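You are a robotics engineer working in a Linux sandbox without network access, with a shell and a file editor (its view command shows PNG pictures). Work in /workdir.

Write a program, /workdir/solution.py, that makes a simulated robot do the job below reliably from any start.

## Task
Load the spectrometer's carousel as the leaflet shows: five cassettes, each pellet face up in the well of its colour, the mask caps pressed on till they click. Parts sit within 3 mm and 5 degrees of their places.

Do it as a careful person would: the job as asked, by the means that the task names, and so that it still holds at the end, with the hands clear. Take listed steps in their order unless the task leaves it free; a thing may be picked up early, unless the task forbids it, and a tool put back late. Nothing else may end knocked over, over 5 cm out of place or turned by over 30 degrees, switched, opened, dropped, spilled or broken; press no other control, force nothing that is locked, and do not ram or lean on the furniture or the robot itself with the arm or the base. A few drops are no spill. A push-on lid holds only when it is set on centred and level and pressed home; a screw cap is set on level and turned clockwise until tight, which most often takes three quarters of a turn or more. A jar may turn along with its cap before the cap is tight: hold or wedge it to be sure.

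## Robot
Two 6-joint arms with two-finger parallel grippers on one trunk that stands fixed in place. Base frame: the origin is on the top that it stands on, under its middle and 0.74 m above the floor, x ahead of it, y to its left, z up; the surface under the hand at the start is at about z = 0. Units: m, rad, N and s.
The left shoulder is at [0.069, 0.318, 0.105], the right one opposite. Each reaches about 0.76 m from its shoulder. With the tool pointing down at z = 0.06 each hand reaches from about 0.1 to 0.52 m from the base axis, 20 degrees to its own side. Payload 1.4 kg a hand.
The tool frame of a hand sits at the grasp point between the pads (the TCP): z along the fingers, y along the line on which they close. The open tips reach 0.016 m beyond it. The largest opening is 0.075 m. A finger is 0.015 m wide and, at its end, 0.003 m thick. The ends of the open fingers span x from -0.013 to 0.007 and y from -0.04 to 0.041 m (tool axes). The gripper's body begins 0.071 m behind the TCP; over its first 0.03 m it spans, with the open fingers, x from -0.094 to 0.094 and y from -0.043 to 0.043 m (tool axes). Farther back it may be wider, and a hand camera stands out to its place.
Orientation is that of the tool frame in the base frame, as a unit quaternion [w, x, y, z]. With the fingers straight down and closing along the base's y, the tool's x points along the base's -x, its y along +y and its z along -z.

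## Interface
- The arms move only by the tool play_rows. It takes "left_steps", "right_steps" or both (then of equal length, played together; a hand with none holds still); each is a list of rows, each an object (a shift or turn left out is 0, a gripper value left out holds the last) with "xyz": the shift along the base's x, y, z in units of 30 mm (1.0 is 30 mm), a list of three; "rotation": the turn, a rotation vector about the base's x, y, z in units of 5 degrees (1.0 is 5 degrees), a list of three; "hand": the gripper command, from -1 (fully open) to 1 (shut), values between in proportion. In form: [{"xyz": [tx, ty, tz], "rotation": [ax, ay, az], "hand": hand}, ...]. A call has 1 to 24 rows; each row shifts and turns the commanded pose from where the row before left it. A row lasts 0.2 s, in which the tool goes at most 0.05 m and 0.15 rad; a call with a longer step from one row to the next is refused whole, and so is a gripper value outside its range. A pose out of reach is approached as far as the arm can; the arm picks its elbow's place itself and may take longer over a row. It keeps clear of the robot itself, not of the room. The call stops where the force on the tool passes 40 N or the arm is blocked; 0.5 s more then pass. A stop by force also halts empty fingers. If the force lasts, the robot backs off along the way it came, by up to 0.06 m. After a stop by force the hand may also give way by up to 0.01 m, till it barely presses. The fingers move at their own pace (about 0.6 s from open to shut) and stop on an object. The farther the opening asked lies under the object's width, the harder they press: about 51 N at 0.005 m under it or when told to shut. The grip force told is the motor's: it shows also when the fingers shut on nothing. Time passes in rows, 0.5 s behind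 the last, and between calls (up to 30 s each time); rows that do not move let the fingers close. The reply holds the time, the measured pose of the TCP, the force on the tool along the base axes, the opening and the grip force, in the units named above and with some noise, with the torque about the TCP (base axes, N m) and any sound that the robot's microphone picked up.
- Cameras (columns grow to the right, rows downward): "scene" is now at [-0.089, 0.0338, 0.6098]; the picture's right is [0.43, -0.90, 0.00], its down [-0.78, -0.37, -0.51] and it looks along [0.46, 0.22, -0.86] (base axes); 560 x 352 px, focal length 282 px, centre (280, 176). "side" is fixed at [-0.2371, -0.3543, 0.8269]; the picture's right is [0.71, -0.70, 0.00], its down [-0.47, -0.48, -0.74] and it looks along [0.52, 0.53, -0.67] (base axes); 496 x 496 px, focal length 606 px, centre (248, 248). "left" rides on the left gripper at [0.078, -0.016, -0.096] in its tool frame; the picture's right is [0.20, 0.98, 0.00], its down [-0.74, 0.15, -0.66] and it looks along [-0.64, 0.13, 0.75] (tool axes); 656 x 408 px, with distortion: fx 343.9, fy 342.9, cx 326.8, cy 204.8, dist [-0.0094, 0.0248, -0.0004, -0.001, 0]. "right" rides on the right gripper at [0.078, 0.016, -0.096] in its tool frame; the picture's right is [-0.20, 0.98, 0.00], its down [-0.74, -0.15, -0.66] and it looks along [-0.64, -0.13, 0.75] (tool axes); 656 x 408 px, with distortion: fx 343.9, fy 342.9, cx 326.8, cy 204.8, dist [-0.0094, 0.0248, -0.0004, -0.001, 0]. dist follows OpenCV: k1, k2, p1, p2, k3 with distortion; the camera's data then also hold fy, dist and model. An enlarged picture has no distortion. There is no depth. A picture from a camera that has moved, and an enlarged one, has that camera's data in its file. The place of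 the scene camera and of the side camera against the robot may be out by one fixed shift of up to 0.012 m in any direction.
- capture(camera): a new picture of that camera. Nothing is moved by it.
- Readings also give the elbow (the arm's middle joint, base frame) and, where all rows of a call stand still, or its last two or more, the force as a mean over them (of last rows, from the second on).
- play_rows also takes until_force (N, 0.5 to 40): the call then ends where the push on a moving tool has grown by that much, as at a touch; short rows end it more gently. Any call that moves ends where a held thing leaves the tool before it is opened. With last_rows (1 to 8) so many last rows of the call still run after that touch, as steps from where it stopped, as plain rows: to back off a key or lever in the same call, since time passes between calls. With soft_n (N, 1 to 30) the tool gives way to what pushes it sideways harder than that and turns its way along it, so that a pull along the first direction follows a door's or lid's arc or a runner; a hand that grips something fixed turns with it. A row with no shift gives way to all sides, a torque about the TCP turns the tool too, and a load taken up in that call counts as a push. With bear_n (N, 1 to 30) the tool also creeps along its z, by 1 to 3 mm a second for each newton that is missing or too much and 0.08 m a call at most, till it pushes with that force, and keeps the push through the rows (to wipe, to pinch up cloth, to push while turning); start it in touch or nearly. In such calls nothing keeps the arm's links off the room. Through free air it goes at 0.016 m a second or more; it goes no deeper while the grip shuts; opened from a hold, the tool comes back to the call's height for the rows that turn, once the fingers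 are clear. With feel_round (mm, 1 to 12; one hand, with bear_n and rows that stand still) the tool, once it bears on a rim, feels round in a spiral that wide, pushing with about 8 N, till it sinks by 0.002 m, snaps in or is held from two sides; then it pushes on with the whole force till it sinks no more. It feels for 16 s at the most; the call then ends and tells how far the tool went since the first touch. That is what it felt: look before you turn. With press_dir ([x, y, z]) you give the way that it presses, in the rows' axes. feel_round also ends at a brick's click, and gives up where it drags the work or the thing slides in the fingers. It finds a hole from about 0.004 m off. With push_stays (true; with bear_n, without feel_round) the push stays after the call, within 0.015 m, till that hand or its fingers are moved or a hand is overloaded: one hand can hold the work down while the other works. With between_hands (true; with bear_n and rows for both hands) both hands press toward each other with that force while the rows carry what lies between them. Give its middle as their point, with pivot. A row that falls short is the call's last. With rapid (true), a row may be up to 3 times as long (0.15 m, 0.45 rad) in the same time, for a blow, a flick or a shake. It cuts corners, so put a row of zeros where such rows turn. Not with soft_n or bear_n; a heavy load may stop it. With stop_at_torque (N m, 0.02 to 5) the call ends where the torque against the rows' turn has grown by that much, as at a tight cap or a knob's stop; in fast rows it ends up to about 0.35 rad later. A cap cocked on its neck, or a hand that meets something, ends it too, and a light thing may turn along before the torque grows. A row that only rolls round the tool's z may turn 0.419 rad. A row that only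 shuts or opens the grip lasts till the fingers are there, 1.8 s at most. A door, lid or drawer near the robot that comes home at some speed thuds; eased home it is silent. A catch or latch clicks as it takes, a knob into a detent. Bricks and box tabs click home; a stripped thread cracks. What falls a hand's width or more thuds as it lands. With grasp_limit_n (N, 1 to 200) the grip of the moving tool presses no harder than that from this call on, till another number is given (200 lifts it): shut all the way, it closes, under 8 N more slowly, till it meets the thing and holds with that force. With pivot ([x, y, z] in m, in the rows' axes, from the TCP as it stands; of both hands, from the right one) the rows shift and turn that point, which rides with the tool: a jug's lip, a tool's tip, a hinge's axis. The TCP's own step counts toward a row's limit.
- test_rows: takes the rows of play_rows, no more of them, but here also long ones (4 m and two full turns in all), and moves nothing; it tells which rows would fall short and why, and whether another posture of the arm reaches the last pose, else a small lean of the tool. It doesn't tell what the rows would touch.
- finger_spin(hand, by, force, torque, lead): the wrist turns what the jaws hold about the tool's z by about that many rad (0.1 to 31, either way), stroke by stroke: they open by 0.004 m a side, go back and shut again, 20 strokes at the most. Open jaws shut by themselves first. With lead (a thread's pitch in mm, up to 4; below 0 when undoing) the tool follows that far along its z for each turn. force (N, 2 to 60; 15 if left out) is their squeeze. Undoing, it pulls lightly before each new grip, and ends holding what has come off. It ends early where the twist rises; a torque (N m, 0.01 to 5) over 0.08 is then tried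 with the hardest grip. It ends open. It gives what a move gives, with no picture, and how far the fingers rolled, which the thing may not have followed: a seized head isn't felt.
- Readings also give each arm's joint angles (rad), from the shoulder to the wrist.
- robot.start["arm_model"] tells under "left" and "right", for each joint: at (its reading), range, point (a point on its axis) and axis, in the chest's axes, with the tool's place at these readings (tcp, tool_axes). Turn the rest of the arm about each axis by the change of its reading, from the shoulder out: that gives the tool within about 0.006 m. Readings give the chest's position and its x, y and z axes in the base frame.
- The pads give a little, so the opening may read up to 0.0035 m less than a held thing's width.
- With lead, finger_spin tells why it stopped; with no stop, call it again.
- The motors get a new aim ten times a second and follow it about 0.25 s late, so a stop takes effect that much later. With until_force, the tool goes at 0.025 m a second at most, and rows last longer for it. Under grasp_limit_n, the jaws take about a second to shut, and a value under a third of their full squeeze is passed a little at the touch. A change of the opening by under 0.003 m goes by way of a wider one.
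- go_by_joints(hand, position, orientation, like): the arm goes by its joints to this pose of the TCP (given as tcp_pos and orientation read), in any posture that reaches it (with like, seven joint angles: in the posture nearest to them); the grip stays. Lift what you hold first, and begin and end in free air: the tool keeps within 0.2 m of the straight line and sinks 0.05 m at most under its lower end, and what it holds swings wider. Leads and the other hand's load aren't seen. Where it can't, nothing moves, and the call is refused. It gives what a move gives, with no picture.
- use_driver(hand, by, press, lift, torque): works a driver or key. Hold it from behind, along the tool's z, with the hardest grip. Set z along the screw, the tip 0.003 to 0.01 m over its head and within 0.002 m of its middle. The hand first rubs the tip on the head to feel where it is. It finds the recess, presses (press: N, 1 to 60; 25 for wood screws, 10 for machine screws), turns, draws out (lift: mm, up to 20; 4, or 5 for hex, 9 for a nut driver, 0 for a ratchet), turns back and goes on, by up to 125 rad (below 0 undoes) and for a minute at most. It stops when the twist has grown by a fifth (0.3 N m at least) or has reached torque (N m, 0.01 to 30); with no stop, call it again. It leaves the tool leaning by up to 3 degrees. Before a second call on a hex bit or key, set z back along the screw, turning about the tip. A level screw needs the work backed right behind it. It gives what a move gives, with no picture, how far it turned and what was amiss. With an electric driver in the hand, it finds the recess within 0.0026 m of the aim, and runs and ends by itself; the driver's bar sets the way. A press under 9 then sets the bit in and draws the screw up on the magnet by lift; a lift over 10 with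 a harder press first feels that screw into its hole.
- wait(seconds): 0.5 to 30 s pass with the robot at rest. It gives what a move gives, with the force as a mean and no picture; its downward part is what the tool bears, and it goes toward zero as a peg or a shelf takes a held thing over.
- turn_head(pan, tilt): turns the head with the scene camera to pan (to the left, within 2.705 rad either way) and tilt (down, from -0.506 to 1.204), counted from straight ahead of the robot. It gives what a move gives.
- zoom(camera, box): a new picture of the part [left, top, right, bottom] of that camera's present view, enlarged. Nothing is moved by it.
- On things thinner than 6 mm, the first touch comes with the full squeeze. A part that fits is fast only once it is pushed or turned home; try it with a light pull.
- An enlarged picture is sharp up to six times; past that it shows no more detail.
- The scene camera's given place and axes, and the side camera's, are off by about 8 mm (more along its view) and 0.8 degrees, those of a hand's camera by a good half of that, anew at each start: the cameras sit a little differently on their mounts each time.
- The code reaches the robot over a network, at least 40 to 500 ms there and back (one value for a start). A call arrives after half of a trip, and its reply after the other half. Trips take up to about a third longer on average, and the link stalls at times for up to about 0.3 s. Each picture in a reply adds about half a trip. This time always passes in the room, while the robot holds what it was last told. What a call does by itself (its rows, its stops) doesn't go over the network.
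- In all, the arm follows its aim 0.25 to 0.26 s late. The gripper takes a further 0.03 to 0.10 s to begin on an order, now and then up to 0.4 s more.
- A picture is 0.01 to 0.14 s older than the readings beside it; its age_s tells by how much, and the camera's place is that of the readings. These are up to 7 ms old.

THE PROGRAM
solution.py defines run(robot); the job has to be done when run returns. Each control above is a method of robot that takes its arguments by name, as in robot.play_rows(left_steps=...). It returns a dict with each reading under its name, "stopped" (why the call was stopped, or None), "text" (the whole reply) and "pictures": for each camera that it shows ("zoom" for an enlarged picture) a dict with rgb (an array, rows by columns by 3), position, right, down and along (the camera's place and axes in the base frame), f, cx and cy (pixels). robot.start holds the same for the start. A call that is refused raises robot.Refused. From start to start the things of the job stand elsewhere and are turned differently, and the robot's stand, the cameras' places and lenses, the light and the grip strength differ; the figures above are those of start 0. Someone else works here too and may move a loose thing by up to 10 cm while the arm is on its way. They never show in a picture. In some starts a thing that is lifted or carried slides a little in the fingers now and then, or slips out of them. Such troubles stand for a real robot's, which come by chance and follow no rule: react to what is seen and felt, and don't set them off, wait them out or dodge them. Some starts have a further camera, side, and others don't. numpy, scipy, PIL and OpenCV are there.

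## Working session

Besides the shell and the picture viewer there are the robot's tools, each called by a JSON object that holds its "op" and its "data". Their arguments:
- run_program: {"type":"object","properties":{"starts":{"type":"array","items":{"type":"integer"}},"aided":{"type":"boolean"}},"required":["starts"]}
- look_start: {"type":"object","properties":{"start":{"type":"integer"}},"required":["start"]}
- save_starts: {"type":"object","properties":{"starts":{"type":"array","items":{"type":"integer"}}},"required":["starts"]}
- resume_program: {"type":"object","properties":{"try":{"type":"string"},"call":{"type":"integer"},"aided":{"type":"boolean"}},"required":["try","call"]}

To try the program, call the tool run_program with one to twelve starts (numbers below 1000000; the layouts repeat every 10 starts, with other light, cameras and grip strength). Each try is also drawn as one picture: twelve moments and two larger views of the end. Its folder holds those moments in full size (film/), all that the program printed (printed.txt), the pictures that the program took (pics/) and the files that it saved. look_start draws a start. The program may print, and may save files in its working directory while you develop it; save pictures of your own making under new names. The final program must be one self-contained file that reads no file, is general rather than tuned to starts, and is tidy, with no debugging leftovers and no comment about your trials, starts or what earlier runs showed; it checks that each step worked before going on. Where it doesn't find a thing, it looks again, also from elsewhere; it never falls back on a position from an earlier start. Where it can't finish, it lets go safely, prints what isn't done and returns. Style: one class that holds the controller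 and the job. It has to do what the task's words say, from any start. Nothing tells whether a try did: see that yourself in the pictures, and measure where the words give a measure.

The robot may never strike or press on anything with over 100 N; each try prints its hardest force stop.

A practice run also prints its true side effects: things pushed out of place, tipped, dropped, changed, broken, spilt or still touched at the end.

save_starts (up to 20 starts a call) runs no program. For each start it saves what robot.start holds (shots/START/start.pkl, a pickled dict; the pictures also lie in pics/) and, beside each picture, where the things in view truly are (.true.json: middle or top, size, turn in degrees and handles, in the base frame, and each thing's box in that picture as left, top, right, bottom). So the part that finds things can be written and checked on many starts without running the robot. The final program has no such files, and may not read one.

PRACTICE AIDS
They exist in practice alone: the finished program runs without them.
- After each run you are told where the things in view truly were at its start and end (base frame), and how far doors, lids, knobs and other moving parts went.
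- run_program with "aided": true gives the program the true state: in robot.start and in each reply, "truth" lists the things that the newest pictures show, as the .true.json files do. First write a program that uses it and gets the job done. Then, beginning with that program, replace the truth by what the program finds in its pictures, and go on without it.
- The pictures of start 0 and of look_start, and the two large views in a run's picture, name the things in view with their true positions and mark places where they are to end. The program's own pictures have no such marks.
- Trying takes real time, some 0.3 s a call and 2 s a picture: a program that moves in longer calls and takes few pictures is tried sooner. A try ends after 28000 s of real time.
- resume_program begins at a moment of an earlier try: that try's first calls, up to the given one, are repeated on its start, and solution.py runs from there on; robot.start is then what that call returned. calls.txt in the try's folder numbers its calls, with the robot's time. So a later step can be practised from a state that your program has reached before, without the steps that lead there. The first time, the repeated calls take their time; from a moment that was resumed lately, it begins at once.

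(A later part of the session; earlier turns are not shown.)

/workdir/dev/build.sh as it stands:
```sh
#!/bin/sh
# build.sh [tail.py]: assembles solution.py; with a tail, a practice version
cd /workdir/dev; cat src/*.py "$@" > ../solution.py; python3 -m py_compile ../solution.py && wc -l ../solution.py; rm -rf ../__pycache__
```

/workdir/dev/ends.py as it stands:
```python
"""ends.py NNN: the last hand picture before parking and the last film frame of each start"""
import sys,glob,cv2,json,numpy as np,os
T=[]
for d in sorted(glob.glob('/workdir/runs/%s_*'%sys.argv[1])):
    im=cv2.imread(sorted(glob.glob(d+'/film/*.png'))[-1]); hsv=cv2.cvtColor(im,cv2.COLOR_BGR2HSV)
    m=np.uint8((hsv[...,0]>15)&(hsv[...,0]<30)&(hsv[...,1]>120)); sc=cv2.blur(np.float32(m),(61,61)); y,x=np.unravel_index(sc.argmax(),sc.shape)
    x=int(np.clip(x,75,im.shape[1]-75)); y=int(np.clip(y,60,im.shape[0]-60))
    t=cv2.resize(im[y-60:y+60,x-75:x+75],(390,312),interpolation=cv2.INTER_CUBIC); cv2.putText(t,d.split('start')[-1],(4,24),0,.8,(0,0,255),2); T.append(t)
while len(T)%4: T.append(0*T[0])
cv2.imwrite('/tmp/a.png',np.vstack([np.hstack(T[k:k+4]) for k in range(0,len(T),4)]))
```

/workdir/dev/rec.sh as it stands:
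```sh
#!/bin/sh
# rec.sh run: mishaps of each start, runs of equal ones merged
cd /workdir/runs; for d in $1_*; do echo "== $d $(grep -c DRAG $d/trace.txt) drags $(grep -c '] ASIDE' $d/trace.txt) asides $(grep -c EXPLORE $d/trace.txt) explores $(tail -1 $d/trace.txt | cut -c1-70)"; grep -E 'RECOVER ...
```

{"op": "run_program", "data": {"starts": [200,201,202,203,204,205,206,207,208,209,216,76], "aided": true}}

```text
start 200: the program ran to its end; ended at 1232 s after 665 calls; force stops 0; side effects: none; picture: runs/046_start200/film.png
truly, at the start (base frame, m): cassette body middle [0.195, 0.449, 0.016], turned 84.0 degrees; pellet support middle [0.309, 0.548, 0.02], turned -110.0 degrees; red ore pellet middle [0.114, 0.092, 0.006], turned -127.0 degrees; cassette body middle [0.311, 0.653, 0.016], turned -99.0 degrees; pellet support middle [0.454, 0.652, 0.02], turned -24.0 degrees; white ore pellet middle [0.342, -0.016, 0.006], turned -166.0 degrees; cassette body middle [0.219, 0.687, 0.016], turned -163.0 degrees; pellet support middle [0.114, 0.51, 0.02], turned 167.0 degrees; orange ore pellet middle [0.449, 0.301, 0.006], turned -168.0 degrees; cassette body middle [0.304, 0.471, 0.016], turned -119.0 degrees; pellet support middle [0.433, 0.72, 0.02], turned 152.0 degrees; black ore pellet middle [0.242, 0.046, 0.006], turned 112.0 degrees; cassette body middle [0.399, 0.473, 0.016], turned 77.0 degrees; pellet support middle [0.281, 0.769, 0.02], turned 156.0 degrees; green ore pellet middle [0.314, 0.178, 0.006], turned 65.0 degrees; mask cap middle [0.145, 0.175, 0.015], turned 150.0 degrees
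truly, at the end (base frame, m): cassette body middle [0.371, 0.259, 0.038], turned 16.0 degrees; pellet support middle [0.371, 0.341, 0.046], turned -149.0 degrees; red ore pellet middle [0.245, 0.3, 0.068], turned -46.0 degrees; cassette body middle [0.244, 0.3, 0.038], turned -136.0 degrees; pellet support middle [0.293, 0.367, 0.046], turned -21.0 degrees; white ore pellet middle [0.293, 0.234, 0.068], turned -134.0 degrees; orange ore pellet middle [0.371, 0.26, 0.068], turned -177.0 degrees; cassette body middle [0.371, 0.341, 0.038], turned 126.0 degrees; pellet support middle [0.244, 0.3, 0.046], turned 150.0 degrees; black ore pellet middle [0.37, 0.341, 0.068], turned 177.0 degrees; cassette body middle [0.293, 0.234, 0.038], turned 36.0 degrees; pellet support middle [0.293, 0.234, 0.046], turned 71.0 degrees; green ore pellet middle [0.292, 0.367, 0.068], turned 168.0 degrees; mask cap middle [0.371, 0.259, 0.062], turned 174.0 degrees; mask cap middle [0.244, 0.3, 0.062], turned -40.0 degrees; mask cap middle [0.371, 0.341, 0.062], turned 98.0 degrees
[96 v19]    !! stopped in row 13 (left hand): the held thing left the tool; the commanded pose is now the measured one | []
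[665 v85] END stacks [4, 4, 4, 4, 4] real 1549 sim 1232

start 201: the program ran to its end; ended at 1487 s after 937 calls; force stops 0; side effects: none; picture: runs/046_start201/film.png
truly, at the start (base frame, m): cassette body middle [0.451, 0.387, 0.016], turned -122.0 degrees; pellet support middle [0.513, 0.569, 0.02], turned 114.0 degrees; red ore pellet middle [0.134, -0.252, 0.006], turned -136.0 degrees; cassette body middle [0.82, 0.413, 0.016], turned 171.0 degrees; pellet support middle [0.612, 0.2, 0.02], turned 144.0 degrees; white ore pellet middle [0.106, -0.053, 0.006], turned 104.0 degrees; cassette body middle [0.652, 0.47, 0.016], turned -3.0 degrees; pellet support middle [0.788, 0.568, 0.02], turned -37.0 degrees; orange ore pellet middle [0.237, 0.076, 0.006], turned 21.0 degrees; cassette body middle [0.608, 0.398, 0.016], turned 137.0 degrees; pellet support middle [0.591, 0.275, 0.02], turned -29.0 degrees; black ore pellet middle [0.318, 0.093, 0.006], turned 32.0 degrees; cassette body middle [0.504, 0.316, 0.016], turned 171.0 degrees; pellet support middle [0.709, 0.351, 0.02], turned 109.0 degrees; green ore pellet middle [0.337, -0.19, 0.006], turned 119.0 degrees; mask cap middle [0.301, 0.243, 0.015], turned -34.0 degrees
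truly, at the end (base frame, m): cassette body middle [0.504, 0.191, 0.038], turned -148.0 degrees; pellet support middle [0.504, 0.191, 0.046], turned 47.0 degrees; red ore pellet middle [0.386, 0.252, 0.068], turned -29.0 degrees; cassette body middle [0.385, 0.252, 0.038], turned 169.0 degrees; pellet support middle [0.466, 0.263, 0.046], turned 149.0 degrees; white ore pellet middle [0.371, 0.169, 0.068], turned 164.0 degrees; cassette body middle [0.372, 0.17, 0.038], turned -61.0 degrees; pellet support middle [0.386, 0.252, 0.046], turned -69.0 degrees; orange ore pellet middle [0.446, 0.134, 0.068], turned 51.0 degrees; cassette body middle [0.466, 0.264, 0.038], turned 122.0 degrees; pellet support middle [0.446, 0.133, 0.046], turned -58.0 degrees; black ore pellet middle [0.504, 0.19, 0.068], turned 53.0 degrees; cassette body middle [0.445, 0.133, 0.038], turned 96.0 degrees; pellet support middle [0.371, 0.17, 0.046], turned 91.0 degrees; green ore pellet middle [0.466, 0.263, 0.068], turned 174.0 degrees; mask cap middle [0.445, 0.133, 0.062], turned -4.0 degrees
[937 v109] END stacks [4, 4, 4, 4, 4] real 1862 sim 1487

start 202: the program ran to its end; ended at 1693 s after 847 calls; force stops 0; side effects: none; picture: runs/046_start202/film.png
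truly, at the start (base frame, m): cassette body middle [0.491, 0.39, 0.016], turned 141.0 degrees; pellet support middle [0.673, 0.416, 0.02], turned -112.0 degrees; red ore pellet middle [0.04, 0.082, 0.006], turned -123.0 degrees; cassette body middle [0.586, 0.338, 0.016], turned 1.0 degrees; pellet support middle [0.822, 0.387, 0.02], turned -79.0 degrees; white ore pellet middle [0.206, 0.106, 0.006], turned 102.0 degrees; cassette body middle [0.629, 0.494, 0.016], turned -2.0 degrees; pellet support middle [0.733, 0.472, 0.02], turned -177.0 degrees; orange ore pellet middle [0.316, -0.218, 0.006], turned 108.0 degrees; cassette body middle [0.691, 0.564, 0.016], turned -112.0 degrees; pellet support middle [0.713, 0.303, 0.02], turned -52.0 degrees; black ore pellet middle [0.298, -0.096, 0.006], turned 139.0 degrees; cassette body middle [0.327, 0.395, 0.016], turned -43.0 degrees; pellet support middle [0.58, 0.156, 0.02], turned -56.0 degrees; green ore pellet middle [0.347, 0.118, 0.006], turned -7.0 degrees; mask cap middle [0.29, 0.261, 0.015], turned 153.0 degrees
truly, at the end (base frame, m): cassette body middle [0.445, 0.132, 0.038], turned 109.0 degrees; pellet support middle [0.445, 0.133, 0.046], turned -155.0 degrees; red ore pellet middle [0.385, 0.251, 0.068], turned 3.0 degrees; cassette body middle [0.466, 0.264, 0.038], turned -10.0 degrees; pellet support middle [0.385, 0.251, 0.046], turned 73.0 degrees; white ore pellet middle [0.372, 0.17, 0.068], turned 132.0 degrees; cassette body middle [0.372, 0.17, 0.038], turned -42.0 degrees; pellet support middle [0.372, 0.17, 0.046], turned 137.0 degrees; orange ore pellet middle [0.445, 0.133, 0.068], turned 147.0 degrees; cassette body middle [0.385, 0.252, 0.038], turned -143.0 degrees;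 pellet support middle [0.466, 0.264, 0.046], turned -70.0 degrees; black ore pellet middle [0.504, 0.19, 0.068], turned -177.0 degrees; cassette body middle [0.505, 0.191, 0.038], turned -79.0 degrees; pellet support middle [0.505, 0.19, 0.046], turned -47.0 degrees; green ore pellet middle [0.466, 0.264, 0.068], turned -52.0 degrees; mask cap middle [0.445, 0.132, 0.062], turned 149.0 degrees
[847 v105] END stacks [4, 4, 4, 4, 4] real 1987 sim 1693

start 203: the program ran to its end; ended at 1397 s after 745 calls; force stops 0; side effects: none; picture: runs/046_start203/film.png
truly, at the start (base frame, m): cassette body middle [0.194, 0.365, 0.016], turned -26.0 degrees; pellet support middle [0.441, 0.525, 0.02], turned -146.0 degrees; red ore pellet middle [0.422, -0.185, 0.006], turned 162.0 degrees; cassette body middle [0.448, 0.783, 0.016], turned -156.0 degrees; pellet support middle [0.161, 0.725, 0.02], turned 68.0 degrees; white ore pellet middle [0.218, -0.112, 0.006], turned 110.0 degrees; cassette body middle [0.135, 0.606, 0.016], turned 175.0 degrees; pellet support middle [0.223, 0.591, 0.02], turned 104.0 degrees; orange ore pellet middle [0.259, 0.141, 0.006], turned 3.0 degrees; cassette body middle [0.417, 0.676, 0.016], turned -33.0 degrees; pellet support middle [0.455, 0.345, 0.02], turned -125.0 degrees; black ore pellet middle [0.282, 0.038, 0.006], turned 122.0 degrees; cassette body middle [0.304, 0.731, 0.016], turned 36.0 degrees; pellet support middle [0.265, 0.518, 0.02], turned 138.0 degrees; green ore pellet middle [0.416, -0.116, 0.006], turned -11.0 degrees; mask cap middle [0.133, -0.086, 0.015], turned -51.0 degrees
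truly, at the end (base frame, m): cassette body middle [0.371, 0.341, 0.038], turned 4.0 degrees; pellet support middle [0.292, 0.234, 0.046], turned 155.0 degrees; red ore pellet middle [0.244, 0.301, 0.068], turned -93.0 degrees; cassette body middle [0.244, 0.3, 0.038], turned 162.0 degrees; pellet support middle [0.244, 0.301, 0.046], turned 11.0 degrees; white ore pellet middle [0.292, 0.234, 0.068], turned 153.0 degrees; cassette body middle [0.371, 0.259, 0.038], turned 88.0 degrees; pellet support middle [0.372, 0.26, 0.046], turned 65.0 degrees; orange ore pellet middle [0.371, 0.259, 0.068], turned 25.0 degrees; cassette body middle [0.293, 0.367, 0.038], turned -64.0 degrees; pellet support middle [0.293, 0.367, 0.046], turned -106.0 degrees; black ore pellet middle [0.371, 0.341, 0.068], turned -178.0 degrees; cassette body middle [0.293, 0.234, 0.038], turned -43.0 degrees; pellet support middle [0.371, 0.341, 0.046], turned 98.0 degrees; green ore pellet middle [0.293, 0.367, 0.068], turned 65.0 degrees; mask cap middle [0.371, 0.259, 0.062], turned 33.0 degrees
[745 v88] END stacks [4, 4, 4, 4, 4] real 1734 sim 1397

start 204: the program ran to its end; ended at 1169 s after 716 calls; force stops 0; side effects: none; picture: runs/046_start204/film.png
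truly, at the start (base frame, m): cassette body middle [0.487, 0.138, 0.016], turned 78.0 degrees; pellet support middle [0.51, 0.416, 0.02], turned 150.0 degrees; red ore pellet middle [0.069, -0.05, 0.006], turned 84.0 degrees; cassette body middle [0.41, 0.365, 0.016], turned -16.0 degrees; pellet support middle [0.673, 0.582, 0.02], turned 164.0 degrees; white ore pellet middle [0.199, 0.202, 0.006], turned -130.0 degrees; cassette body middle [0.212, 0.292, 0.016], turned 48.0 degrees; pellet support middle [0.674, 0.412, 0.02], turned -19.0 degrees; orange ore pellet middle [0.369, -0.151, 0.006], turned -176.0 degrees; cassette body middle [0.743, 0.47, 0.016], turned 125.0 degrees; pellet support middle [0.424, 0.515, 0.02], turned 150.0 degrees; black ore pellet middle [-0.117, -0.034, 0.006], turned 142.0 degrees; cassette body middle [0.406, 0.008, 0.016], turned 118.0 degrees; pellet support middle [0.515, 0.247, 0.02], turned -28.0 degrees; green ore pellet middle [0.065, 0.113, 0.006], turned 155.0 degrees; mask cap middle [0.179, -0.216, 0.015], turned -4.0 degrees
truly, at the end (base frame, m): cassette body middle [0.301, 0.17, 0.038], turned 70.0 degrees; pellet support middle [0.395, 0.265, 0.046], turned 159.0 degrees; red ore pellet middle [0.315, 0.252, 0.068], turned -97.0 degrees; cassette body middle [0.375, 0.133, 0.038], turned -76.0 degrees; pellet support middle [0.315, 0.252, 0.046], turned 127.0 degrees; white ore pellet middle [0.301, 0.17, 0.068], turned -152.0 degrees; cassette body middle [0.433, 0.191, 0.038], turned 3.0 degrees; pellet support middle [0.301, 0.17, 0.046], turned -75.0 degrees; orange ore pellet middle [0.374, 0.133, 0.068], turned -144.0 degrees; cassette body middle [0.315, 0.252, 0.038], turned 157.0 degrees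; pellet support middle [0.433, 0.191, 0.046], turned 101.0 degrees; black ore pellet middle [0.433, 0.191, 0.068], turned -166.0 degrees; cassette body middle [0.395, 0.264, 0.038], turned 173.0 degrees; pellet support middle [0.375, 0.133, 0.046], turned -49.0 degrees; green ore pellet middle [0.395, 0.265, 0.068], turned -122.0 degrees; mask cap middle [0.315, 0.252, 0.062], turned 73.0 degrees
[716 v89] END stacks [4, 4, 4, 4, 4] real 1513 sim 1169

start 205: the program ran to its end; ended at 1723 s after 959 calls; force stops 0; side effects: none; picture: runs/046_start205/film.png
truly, at the start (base frame, m): cassette body middle [0.28, -0.021, 0.016], turned -41.0 degrees; pellet support middle [0.261, 0.077, 0.02], turned -42.0 degrees; red ore pellet middle [0.503, -0.113, 0.006], turned -25.0 degrees; cassette body middle [0.04, -0.109, 0.016], turned 48.0 degrees; pellet support middle [0.156, 0.025, 0.02], turned -171.0 degrees; white ore pellet middle [0.53, -0.179, 0.006], turned 70.0 degrees; cassette body middle [0.182, -0.217, 0.016], turned -176.0 degrees; pellet support middle [0.101, -0.068, 0.02], turned -6.0 degrees; orange ore pellet middle [0.754, -0.403, 0.006], turned 28.0 degrees; cassette body middle [-0.042, 0.202, 0.016], turned -137.0 degrees; pellet support middle [0.19, 0.096, 0.02], turned -86.0 degrees; black ore pellet middle [0.566, -0.515, 0.006], turned 117.0 degrees; cassette body middle [0.401, 0.018, 0.016], turned -13.0 degrees; pellet support middle [0.277, 0.194, 0.02], turned -131.0 degrees; green ore pellet middle [0.602, -0.23, 0.006], turned 12.0 degrees; mask cap middle [0.634, -0.311, 0.015], turned 24.0 degrees
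truly, at the end (base frame, m): cassette body middle [0.396, -0.193, 0.038], turned -135.0 degrees; pellet support middle [0.302, -0.099, 0.046], turned -34.0 degrees; red ore pellet middle [0.314, -0.18, 0.068], turned -22.0 degrees; cassette body middle [0.375, -0.062, 0.038], turned 20.0 degrees; pellet support middle [0.375, -0.061, 0.046], turned 164.0 degrees; white ore pellet middle [0.396, -0.193, 0.068], turned 73.0 degrees; cassette body middle [0.433, -0.12, 0.038], turned -143.0 degrees; pellet support middle [0.433, -0.12, 0.046], turned -60.0 degrees; orange ore pellet middle [0.433, -0.12, 0.068], turned 62.0 degrees; cassette body middle [0.314, -0.181, 0.038], turned 2.0 degrees; pellet support middle [0.396, -0.193, 0.046], turned -119.0 degrees; black ore pellet middle [0.375, -0.061, 0.068], turned -173.0 degrees; cassette body middle [0.302, -0.099, 0.038], turned -30.0 degrees; pellet support middle [0.314, -0.181, 0.046], turned -171.0 degrees; green ore pellet middle [0.302, -0.099, 0.068], turned 44.0 degrees; mask cap middle [0.302, -0.099, 0.062], turned 74.0 degrees
[237 v36]    !! stopped in row 8 (left hand): the held thing left the tool; the commanded pose is now the measured one | []
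[366 v59]    !! stopped in row 9 (left hand): the held thing left the tool; the commanded pose is now the measured one | []
[959 v124] END stacks [4, 4, 4, 4, 4] real 2120 sim 1723

start 206: the program ran to its end; ended at 1349 s after 883 calls; force stops 0; side effects: none; picture: runs/046_start206/film.png
truly, at the start (base frame, m): cassette body middle [0.273, 0.176, 0.016], turned -175.0 degrees; pellet support middle [0.442, 0.566, 0.02], turned -66.0 degrees; red ore pellet middle [0.074, 0.163, 0.006], turned 74.0 degrees; cassette body middle [0.28, 0.402, 0.016], turned 62.0 degrees; pellet support middle [0.575, 0.374, 0.02], turned 90.0 degrees; white ore pellet middle [0.242, -0.14, 0.006], turned -152.0 degrees; cassette body middle [0.442, 0.401, 0.016], turned -156.0 degrees; pellet support middle [0.674, 0.576, 0.02], turned 82.0 degrees; orange ore pellet middle [0.434, 0.145, 0.006], turned -119.0 degrees; cassette body middle [0.634, 0.678, 0.016], turned -78.0 degrees; pellet support middle [0.675, 0.379, 0.02], turned -158.0 degrees; black ore pellet middle [0.117, 0.352, 0.006], turned 141.0 degrees; cassette body middle [0.499, 0.228, 0.016], turned -15.0 degrees; pellet support middle [0.629, 0.491, 0.02], turned 38.0 degrees; green ore pellet middle [0.166, 0.136, 0.006], turned -70.0 degrees; mask cap middle [-0.035, -0.105, 0.015], turned 86.0 degrees
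truly, at the end (base frame, m): cassette body middle [0.396, 0.335, 0.038], turned 160.0 degrees; pellet support middle [0.434, 0.261, 0.046], turned -108.0 degrees; red ore pellet middle [0.314, 0.322, 0.068], turned 148.0 degrees; cassette body middle [0.434, 0.262, 0.038], turned 71.0 degrees; pellet support middle [0.396, 0.335, 0.046], turned 86.0 degrees; white ore pellet middle [0.301, 0.24, 0.068], turned -99.0 degrees; cassette body middle [0.375, 0.203, 0.038], turned 152.0 degrees; pellet support middle [0.301, 0.241, 0.046], turned 35.0 degrees; orange ore pellet middle [0.375, 0.204, 0.068], turned -96.0 degrees; cassette body middle [0.301, 0.241, 0.038], turned -145.0 degrees; pellet support middle [0.314, 0.322, 0.046], turned 179.0 degrees; black ore pellet middle [0.434, 0.262, 0.068], turned 156.0 degrees; cassette body middle [0.314, 0.322, 0.038], turned 19.0 degrees; pellet support middle [0.375, 0.203, 0.046], turned -7.0 degrees; green ore pellet middle [0.396, 0.336, 0.068], turned -42.0 degrees; mask cap middle [0.301, 0.241, 0.062], turned 131.0 degrees
[883 v107] END stacks [4, 4, 4, 4, 4] real 1742 sim 1350

start 207: the program ran to its end; ended at 1423 s after 749 calls; force stops 0; side effects: none; picture: runs/046_start207/film.png
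truly, at the start (base frame, m): cassette body middle [0.606, 0.481, 0.016], turned 118.0 degrees; pellet support middle [0.448, 0.366, 0.02], turned -158.0 degrees; red ore pellet middle [0.132, -0.046, 0.006], turned -164.0 degrees; cassette body middle [0.231, 0.319, 0.016], turned -90.0 degrees; pellet support middle [0.561, 0.395, 0.02], turned 1.0 degrees; white ore pellet middle [0.328, 0.016, 0.006], turned -135.0 degrees; cassette body middle [0.77, 0.451, 0.016], turned 2.0 degrees; pellet support middle [0.719, 0.526, 0.02], turned -74.0 degrees; orange ore pellet middle [0.016, 0.149, 0.006], turned 92.0 degrees; cassette body middle [0.343, 0.43, 0.016], turned 108.0 degrees; pellet support middle [0.572, 0.297, 0.02], turned -118.0 degrees; black ore pellet middle [0.222, -0.153, 0.006], turned -81.0 degrees; cassette body middle [0.662, 0.31, 0.016], turned -43.0 degrees; pellet support middle [0.513, 0.445, 0.02], turned 57.0 degrees; green ore pellet middle [-0.121, 0.007, 0.006], turned -11.0 degrees; mask cap middle [0.226, 0.115, 0.015], turned 123.0 degrees
truly, at the end (base frame, m): cassette body middle [0.395, 0.264, 0.038], turned 104.0 degrees; pellet support middle [0.434, 0.191, 0.046], turned 176.0 degrees; red ore pellet middle [0.315, 0.251, 0.068], turned -96.0 degrees; cassette body middle [0.433, 0.191, 0.038], turned -143.0 degrees; pellet support middle [0.375, 0.133, 0.046], turned -32.0 degrees; white ore pellet middle [0.301, 0.169, 0.068], turned -107.0 degrees; cassette body middle [0.314, 0.251, 0.038], turned -21.0 degrees; pellet support middle [0.315, 0.251, 0.046], turned -95.0 degrees; orange ore pellet middle [0.375, 0.133, 0.068], turned 141.0 degrees; cassette body middle [0.375, 0.133, 0.038], turned 55.0 degrees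; pellet support middle [0.301, 0.17, 0.046], turned -135.0 degrees; black ore pellet middle [0.434, 0.191, 0.068], turned -27.0 degrees; cassette body middle [0.301, 0.17, 0.038], turned -72.0 degrees; pellet support middle [0.395, 0.263, 0.046], turned 43.0 degrees; green ore pellet middle [0.395, 0.263, 0.068], turned 85.0 degrees; mask cap middle [0.395, 0.264, 0.062], turned 135.0 degrees
[749 v88] END stacks [4, 4, 4, 4, 4] real 1700 sim 1422

start 208: the program ran to its end; ended at 1394 s after 898 calls; force stops 0; side effects: none; picture: runs/046_start208/film.png
truly, at the start (base frame, m): cassette body middle [0.641, 0.25, 0.016], turned -101.0 degrees; pellet support middle [0.63, 0.521, 0.02], turned -52.0 degrees; red ore pellet middle [0.309, -0.166, 0.006], turned 40.0 degrees; cassette body middle [0.316, 0.47, 0.016], turned 99.0 degrees; pellet support middle [0.414, 0.33, 0.02], turned -101.0 degrees; white ore pellet middle [0.554, 0.163, 0.006], turned 5.0 degrees; cassette body middle [0.44, 0.466, 0.016], turned -106.0 degrees; pellet support middle [0.631, 0.419, 0.02], turned 160.0 degrees; orange ore pellet middle [0.157, 0.138, 0.006], turned -121.0 degrees; cassette body middle [0.499, 0.392, 0.016], turned -58.0 degrees; pellet support middle [0.517, 0.226, 0.02], turned 103.0 degrees; black ore pellet middle [0.262, -0.22, 0.006], turned -10.0 degrees; cassette body middle [0.758, 0.478, 0.016], turned 167.0 degrees; pellet support middle [0.234, 0.33, 0.02], turned -135.0 degrees; green ore pellet middle [0.089, -0.054, 0.006], turned -47.0 degrees; mask cap middle [0.242, 0.085, 0.015], turned 85.0 degrees
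truly, at the end (base frame, m): cassette body middle [0.302, 0.17, 0.038], turned -131.0 degrees; pellet support middle [0.302, 0.17, 0.046], turned -105.0 degrees; red ore pellet middle [0.316, 0.251, 0.068], turned 92.0 degrees; cassette body middle [0.433, 0.191, 0.038], turned 46.0 degrees; pellet support middle [0.434, 0.191, 0.046], turned -163.0 degrees; white ore pellet middle [0.302, 0.17, 0.068], turned 30.0 degrees; cassette body middle [0.375, 0.133, 0.038], turned -160.0 degrees; pellet support middle [0.396, 0.264, 0.046], turned 141.0 degrees; orange ore pellet middle [0.375, 0.134, 0.068], turned -116.0 degrees; cassette body middle [0.395, 0.264, 0.038], turned -78.0 degrees; pellet support middle [0.375, 0.133, 0.046], turned 58.0 degrees; black ore pellet middle [0.434, 0.192, 0.068], turned 40.0 degrees; cassette body middle [0.315, 0.251, 0.038], turned 132.0 degrees; pellet support middle [0.315, 0.251, 0.046], turned -114.0 degrees; green ore pellet middle [0.396, 0.264, 0.068], turned 67.0 degrees; mask cap middle [0.433, 0.191, 0.062], turned 120.0 degrees
[314 v45]    !! stopped in row 9 (left hand): the held thing left the tool; the commanded pose is now the measured one | []
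[393 v61]    !! stopped in row 9 (left hand): the held thing left the tool; the commanded pose is now the measured one | []
[898 v114] END stacks [4, 4, 4, 4, 4] real 1797 sim 1394

start 209: the program ran to its end; ended at 1423 s after 714 calls; force stops 0; side effects: none; picture: runs/046_start209/film.png
truly, at the start (base frame, m): cassette body middle [0.239, -0.263, 0.016], turned 149.0 degrees; pellet support middle [0.219, 0.138, 0.02], turned 23.0 degrees; red ore pellet middle [0.678, -0.571, 0.006], turned -56.0 degrees; cassette body middle [0.207, -0.1, 0.016], turned -57.0 degrees; pellet support middle [0.37, -0.086, 0.02], turned -95.0 degrees; white ore pellet middle [0.401, -0.348, 0.006], turned -28.0 degrees; cassette body middle [0.416, 0.006, 0.016], turned -19.0 degrees; pellet support middle [0.297, -0.154, 0.02], turned 31.0 degrees; orange ore pellet middle [0.529, -0.29, 0.006], turned -101.0 degrees; cassette body middle [0.114, 0.115, 0.016], turned -51.0 degrees; pellet support middle [0.541, -0.131, 0.02], turned 22.0 degrees; black ore pellet middle [0.434, -0.505, 0.006], turned 132.0 degrees; cassette body middle [0.283, 0.084, 0.016], turned -135.0 degrees; pellet support middle [0.139, 0.023, 0.02], turned -152.0 degrees; green ore pellet middle [0.614, -0.217, 0.006], turned 161.0 degrees; mask cap middle [0.536, -0.552, 0.015], turned 150.0 degrees
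truly, at the end (base frame, m): cassette body middle [0.503, -0.19, 0.038], turned -179.0 degrees; pellet support middle [0.372, -0.17, 0.046], turned -27.0 degrees; red ore pellet middle [0.385, -0.251, 0.068], turned -15.0 degrees; cassette body middle [0.446, -0.133, 0.038], turned -88.0 degrees; pellet support middle [0.466, -0.264, 0.046], turned -124.0 degrees; white ore pellet middle [0.467, -0.265, 0.068], turned -44.0 degrees; cassette body middle [0.385, -0.251, 0.038], turned -52.0 degrees; pellet support middle [0.503, -0.19, 0.046], turned 24.0 degrees; orange ore pellet middle [0.504, -0.19, 0.068], turned -48.0 degrees; cassette body middle [0.466, -0.264, 0.038], turned -141.0 degrees; pellet support middle [0.385, -0.251, 0.046], turned 0.0 degrees; black ore pellet middle [0.446, -0.133, 0.068], turned -175.0 degrees; cassette body middle [0.372, -0.17, 0.038], turned 177.0 degrees; pellet support middle [0.446, -0.133, 0.046], turned 154.0 degrees; green ore pellet middle [0.372, -0.17, 0.068], turned 135.0 degrees; mask cap middle [0.503, -0.19, 0.062], turned -168.0 degrees
[714 v87] END stacks [4, 4, 4, 4, 4] real 1703 sim 1423

start 216: the program ran to its end; ended at 1611 s after 908 calls; force stops 0; side effects: none; picture: runs/046_start216/film.png
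truly, at the start (base frame, m): cassette body middle [0.273, 0.176, 0.016], turned -175.0 degrees; pellet support middle [0.442, 0.566, 0.02], turned -66.0 degrees; red ore pellet middle [0.074, 0.163, 0.006], turned 74.0 degrees; cassette body middle [0.28, 0.402, 0.016], turned 62.0 degrees; pellet support middle [0.575, 0.374, 0.02], turned 90.0 degrees; white ore pellet middle [0.242, -0.14, 0.006], turned -152.0 degrees; cassette body middle [0.442, 0.401, 0.016], turned -156.0 degrees; pellet support middle [0.674, 0.576, 0.02], turned 82.0 degrees; orange ore pellet middle [0.434, 0.145, 0.006], turned -119.0 degrees; cassette body middle [0.634, 0.678, 0.016], turned -78.0 degrees; pellet support middle [0.675, 0.379, 0.02], turned -158.0 degrees; black ore pellet middle [0.117, 0.352, 0.006], turned 141.0 degrees; cassette body middle [0.499, 0.228, 0.016], turned -15.0 degrees; pellet support middle [0.629, 0.491, 0.02], turned 38.0 degrees; green ore pellet middle [0.166, 0.136, 0.006], turned -70.0 degrees; mask cap middle [-0.035, -0.105, 0.015], turned 86.0 degrees
truly, at the end (base frame, m): cassette body middle [0.396, 0.335, 0.038], turned 149.0 degrees; pellet support middle [0.433, 0.261, 0.046], turned -107.0 degrees; red ore pellet middle [0.314, 0.323, 0.068], turned 148.0 degrees; cassette body middle [0.433, 0.261, 0.038], turned 72.0 degrees; pellet support middle [0.396, 0.334, 0.046], turned 86.0 degrees; white ore pellet middle [0.301, 0.241, 0.068], turned -99.0 degrees; cassette body middle [0.375, 0.204, 0.038], turned 162.0 degrees; pellet support middle [0.301, 0.241, 0.046], turned 34.0 degrees; orange ore pellet middle [0.374, 0.204, 0.068], turned -93.0 degrees; cassette body middle [0.302, 0.241, 0.038], turned -155.0 degrees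; pellet support middle [0.314, 0.323, 0.046], turned -170.0 degrees; black ore pellet middle [0.434, 0.261, 0.068], turned 174.0 degrees; cassette body middle [0.314, 0.322, 0.038], turned 9.0 degrees; pellet support middle [0.374, 0.204, 0.046], turned -6.0 degrees; green ore pellet middle [0.397, 0.334, 0.068], turned -38.0 degrees; mask cap middle [0.302, 0.241, 0.062], turned 136.0 degrees
[908 v120] END stacks [4, 4, 4, 4, 4] real 1960 sim 1611

start 76: the program ran to its end; ended at 1441 s after 946 calls; force stops 0; side effects: none; picture: runs/046_start76/film.png
truly, at the start (base frame, m): cassette body middle [0.273, 0.176, 0.016], turned -175.0 degrees; pellet support middle [0.442, 0.566, 0.02], turned -66.0 degrees; red ore pellet middle [0.074, 0.163, 0.006], turned 74.0 degrees; cassette body middle [0.28, 0.402, 0.016], turned 62.0 degrees; pellet support middle [0.575, 0.374, 0.02], turned 90.0 degrees; white ore pellet middle [0.242, -0.14, 0.006], turned -152.0 degrees; cassette body middle [0.442, 0.401, 0.016], turned -156.0 degrees; pellet support middle [0.674, 0.576, 0.02], turned 82.0 degrees; orange ore pellet middle [0.434, 0.145, 0.006], turned -119.0 degrees; cassette body middle [0.634, 0.678, 0.016], turned -78.0 degrees; pellet support middle [0.675, 0.379, 0.02], turned -158.0 degrees; black ore pellet middle [0.117, 0.352, 0.006], turned 141.0 degrees; cassette body middle [0.499, 0.228, 0.016], turned -15.0 degrees; pellet support middle [0.629, 0.491, 0.02], turned 38.0 degrees; green ore pellet middle [0.166, 0.136, 0.006], turned -70.0 degrees; mask cap middle [-0.035, -0.105, 0.015], turned 86.0 degrees
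truly, at the end (base frame, m): cassette body middle [0.396, 0.335, 0.038], turned 150.0 degrees; pellet support middle [0.434, 0.261, 0.046], turned -106.0 degrees; red ore pellet middle [0.314, 0.323, 0.068], turned 159.0 degrees; cassette body middle [0.433, 0.262, 0.038], turned 73.0 degrees; pellet support middle [0.396, 0.335, 0.046], turned 88.0 degrees; white ore pellet middle [0.302, 0.242, 0.068], turned -99.0 degrees; cassette body middle [0.374, 0.203, 0.038], turned 152.0 degrees; pellet support middle [0.301, 0.242, 0.046], turned 33.0 degrees; orange ore pellet middle [0.375, 0.204, 0.068], turned -94.0 degrees; cassette body middle [0.302, 0.241, 0.038], turned -154.0 degrees; pellet support middle [0.314, 0.322, 0.046], turned -170.0 degrees; black ore pellet middle [0.434, 0.261, 0.068], turned 158.0 degrees; cassette body middle [0.314, 0.322, 0.038], turned 29.0 degrees; pellet support middle [0.375, 0.203, 0.046], turned -7.0 degrees; green ore pellet middle [0.396, 0.335, 0.068], turned -40.0 degrees; mask cap middle [0.302, 0.241, 0.062], turned 148.0 degrees
[946 v115] END stacks [4, 4, 4, 4, 4] real 1925 sim 1441
```

```bash
cd /workdir/dev; ./rec.sh 046 100 8; cd ../runs; for d in 046_*; do echo -n "$d:$(grep -c 'heard: snap' $d/trace.txt) "; done; echo; grep -l "Not " 046_*/printed.txt; cd ../dev; python3 ends.py 046
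```

```text
== 046_start200 0 drags 2 asides 1 explores [665 v85] END stacks [4, 4, 4, 4, 4] real 1549 sim 1232
  [96v19] !! stopped in row 13 (left hand): the held thing left the tool; the commanded pose is now the measur 
  [98v19] the left arm stopped: stopped in row 13 (left hand): the held thing left the tool; the commanded pos 
== 046_start201 8 drags 13 asides 4 explores [937 v109] END stacks [4, 4, 4, 4, 4] real 1862 sim 1487
  [211v33] the hand doesn't come to rest at a body 
  [299v42] a body needs another grasp 
  [713v88] the left arm stopped: it fell short 
== 046_start202 8 drags 12 asides 1 explores [847 v105] END stacks [4, 4, 4, 4, 4] real 1987 sim 1693
  [476v65] a support isn't where it was 
== 046_start203 0 drags 4 asides 4 explores [745 v88] END stacks [4, 4, 4, 4, 4] real 1734 sim 1397
  [264v38] a support isn't where it was 
  [532v67] the left arm stopped: it fell short x2
== 046_start204 3 drags 6 asides 0 explores [716 v89] END stacks [4, 4, 4, 4, 4] real 1513 sim 1169
  [85v19] a body isn't where it was 
== 046_start205 4 drags 9 asides 9 explores [959 v124] END stacks [4, 4, 4, 4, 4] real 2120 sim 1723
  [181v30] the right arm stopped: it fell short x2
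  [237v36] !! stopped in row 8 (left hand): the held thing left the tool; the commanded pose is now the measure 
  [239v36] the left arm stopped: stopped in row 8 (left hand): the held thing left the tool; the commanded pose 
  [356v58] right hand would fall short: row 24 (row 24: the arm would meet the robot's body; short by 0.02 m an 
  [366v59] !! stopped in row 9 (left hand): the held thing left the tool; the commanded pose is now the measure 
  [368v59] the left arm stopped: stopped in row 9 (left hand): the held thing left the tool; the commanded pose 
  [462v70] a support isn't where it was 
== 046_start206 3 drags 15 asides 1 explores [883 v107] END stacks [4, 4, 4, 4, 4] real 1742 sim 1350
  [448v61] the left arm stopped: it fell short 
  [466v62] left hand would fall short: row 10 (row 10: the arm would meet the robot's body; short by 0.044 m an 
  [577v74] left hand would fall short: row 12 (row 12: the arm would meet the robot's body; short by 0.006 m an 
== 046_start207 3 drags 5 asides 3 explores [749 v88] END stacks [4, 4, 4, 4, 4] real 1700 sim 1422
  [219v31] the hand doesn't come to rest at a body 
== 046_start208 2 drags 5 asides 7 explores [898 v114] END stacks [4, 4, 4, 4, 4] real 1797 sim 1394
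  [314v45] !! stopped in row 9 (left hand): the held thing left the tool; the commanded pose is now the measure 
  [316v45] the left arm stopped: stopped in row 9 (left hand): the held thing left the tool; the commanded pose 
  [353v57] a support lies otherwise than it seemed 
  [393v61] !! stopped in row 9 (left hand): the held thing left the tool; the commanded pose is now the measure 
  [395v61] the left arm stopped: stopped in row 9 (left hand): the held thing left the tool; the commanded pose 
  [598v81] the fingers missed a pellet 
  [615v84] a pellet isn't where it was 
== 046_start209 3 drags 6 asides 0 explores [714 v87] END stacks [4, 4, 4, 4, 4] real 1703 sim 1423
== 046_start216 3 drags 15 asides 6 explores [908 v120] END stacks [4, 4, 4, 4, 4] real 1960 sim 1611
  [531v79] left hand would fall short: row 18 (row 18: the arm would meet the robot's body; short by 0.01 m and 
  [550v80] left hand would fall short: row 12 (row 12: the arm would meet the robot's body; short by 0.044 m an 
  [654v93] the left arm stopped: it fell short 
== 046_start76 3 drags 15 asides 5 explores [946 v115] END stacks [4, 4, 4, 4, 4] real 1925 sim 1441
  [477v65] the left arm stopped: it fell short 
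  [495v66] left hand would fall short: row 8 (row 8: the arm would meet the robot's body; short by 0.009 m and  
  [593v78] left hand would fall short: row 12 (row 12: the arm would meet the robot's body; short by 0.005 m an 
  [715v90] the cap didn't go home 
  [820v101] a cap isn't where it was 
046_start200:5 046_start201:5 046_start202:5 046_start203:5 046_start204:5 046_start205:5 046_start206:5 046_start207:5 046_start208:5 046_start209:5 046_start216:5 046_start76:5 
```

View /tmp/a.png

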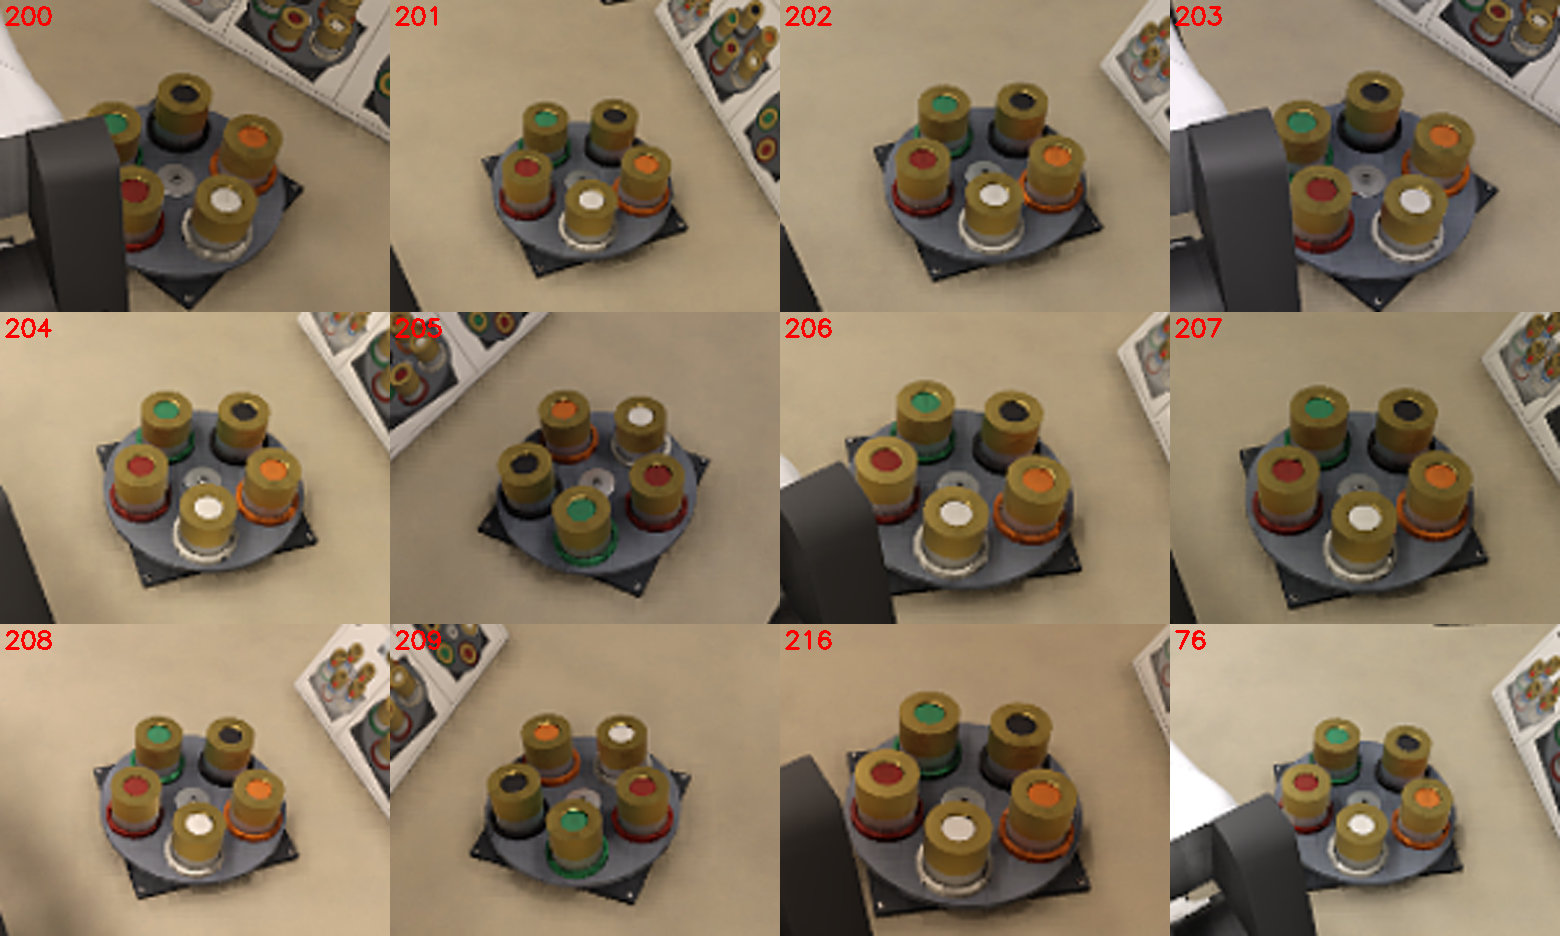

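```bash
cd /workdir/dev; awk '{n=substr($1,2)+0; if(n>=580 && n<=640) print}' ../runs/046_start208/trace.txt | grep -v lookouts | cut -c1-170; echo; awk '{n=substr($1,2)+0; if(n>=690 && n<=740) print}' ../runs/046_start76/trace.txt | grep -v lookouts | cut -c1-170
```

```text
[580 v79]   settle [ 1.6 -1.  -1.2] -> [-0.3 -0.4 -0. ] in 6
[581 v79]   entered [-0.3  0.4  0.6] (mouth 3)
[582 v79]   seated [-0.9 -0.1  0.3] snap False F [0.3, -0.2, 1.0] truth[375. 134.  68.] tilt 1
[586 v80]   look left seen 7 new [] lost [] missing []
[586 v80]   check off [-0.2  1.6] lean [ 0.  -0.1] q 0.98 truth[375. 134.  68.] tilt 0
[586 v80] PICK left green pellet[ 86.2 -59.5] cost 0.8 lean 0.10 open 45 q [-89.  23.  98.  46.   1.  -3.]
[591 v81]   look left seen 2 new [] lost [] missing []
[591 v81]   sight [-0.1 -0.2  0. ] q 0.98 truth[ 89. -54.   6.] tilt 0
[592 v81]   settle [-0.  -1.8 -1.2] -> [-0.  -1.8 -1.2] in 0
[596 v81]   settle [-0.4 -2.1 -1.8] -> [ 0.1  1.6 -0.1] in 3
[598 v81] RECOVER RuntimeError: the fingers missed a pellet
[599 v81] PICK left green pellet[ 86.1 -59.6] cost 1.7 lean 0.40 open 45 q [-87.   9. 118.  25.  10.  17.]
[605 v82]   look left seen 0 new [] lost [] missing []
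[610 v83]   look left seen 1 new [] lost [] missing []
[615 v84]   look left seen 1 new [] lost [] missing []
[615 v84] RECOVER RuntimeError: a pellet isn't where it was
[616 v84] PICK left green pellet[ 113.7 -142.6] cost 0.6 lean 0.40 open 45 q [-82.  28.  91.  37.  17.  37.]
[621 v85]   look left seen 1 new [] lost [] missing []
[621 v85]   sight [-1.3 -1.1  0. ] q 0.98 truth[ 116. -137.    6.] tilt 0
[622 v85]   settle [ 1.8 -1.2 -0.4] -> [ 1.8 -1.2 -0.4] in 0
[624 v85]   settle [ 1.  -0.8 -1.5] -> [ 0.   0.1 -0.4] in 1
[626 v85]   held w 30.5 foot err [-0.3  0.  -0.3]
[626 v85] INSERT pellet green well[393.8 258. ]
[632 v86]   look left seen 6 new [] lost [] missing []
[632 v86]   hold dfoot [ 0.3  0.1 -0.4] daxis [-1.1  0.   0.5] at [394.4 258.6 100.3] truth[398. 265. 100.] tilt 1
[639 v86]   settle [0.6 0.3 0.1] -> [0.1 0.4 0. ] in 6
[640 v86]   entered [-0.   0.4  1.5] (mouth 3)

[692 v90]   look left seen 1 new [] lost [] missing []
[692 v90]   hold dfoot [ 1.1  0.2 -0.4] daxis [-0.4  0.   0.2] at [453.9 227.9 107.5] 
[698 v90]   settle [-2.2 -1.3 -2.9] -> [-0.2 -0.5 -0.1] in 5
[699 v90]   entered [-0.7  0.3 14.2] (mouth 21)
[705 v90]   settle [-1.  -0.3 -2.6] -> [-0.1  0.6 -0. ] in 5
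[706 v90]   entered [0.1 0.2 8.2] (mouth 8)
[706 v90]   before press: snapped False body truth[433. 261.  38.] tilt 0
[715 v90]   seated [ 4.2 -1.2  7.2] snap False F [-4.2, 1.1, -0.8] 
[715 v90] RECOVER RuntimeError: the cap didn't go home
[716 v90] INSERT cap black well[429.3 265.5]
[721 v91]   look left seen 1 new [] lost [] missing []
[726 v92]   look left seen 1 new [] lost [] missing []
[726 v92]   hold dfoot [ 1.5 -0.2 -1.4] daxis [-2.6 -0.   2. ] at [452.8 228.9 106.4] 
[733 v92]   settle [-2.1 -0.1 -2.7] -> [ 0.2 -0.8 -0. ] in 6
[734 v92]   entered [-0.2 -0.4 15.5] (mouth 21)
[736 v92]   settle [ 0.7 -1.4 -2.3] -> [-0.1 -0.3 -0.1] in 1
[737 v92]   entered [-0.5  0.2  2.2] (mouth 8)
[737 v92]   before press: snapped False body truth[433. 262.  38.] tilt 0
[739 v92]    ~ play_rows ['heard: snap']
[739 v92]   seated [-2.  -0.1 -0.3] snap True F [2.1, 0.0, 9.0] 
```

```bash
cd /workdir/dev; cp -r src src_v12; ./build.sh; python3 lint.py; cp ../solution.py clean_v12.py; grep -n -i -E "truth|pickle|open\(|debug|start [0-9]|trial|import " ../solution.py; grep -c "^class " ../solution.py; tail -5 ../solution.py
```

```text
2019 ../solution.py
unused globals ['run']
unused methods ['__init__']
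attrs stored never read set()
record fields never read {None}
undefined self top
undefined thing top
longest 127 4
[]
7:from itertools import islice, product
8:from types import SimpleNamespace as Record
10:import cv2
11:import numpy as np
12:from scipy.spatial.transform import Rotation
1
        self.finish()


def run(robot):
    CarouselLoader(robot).load()
```

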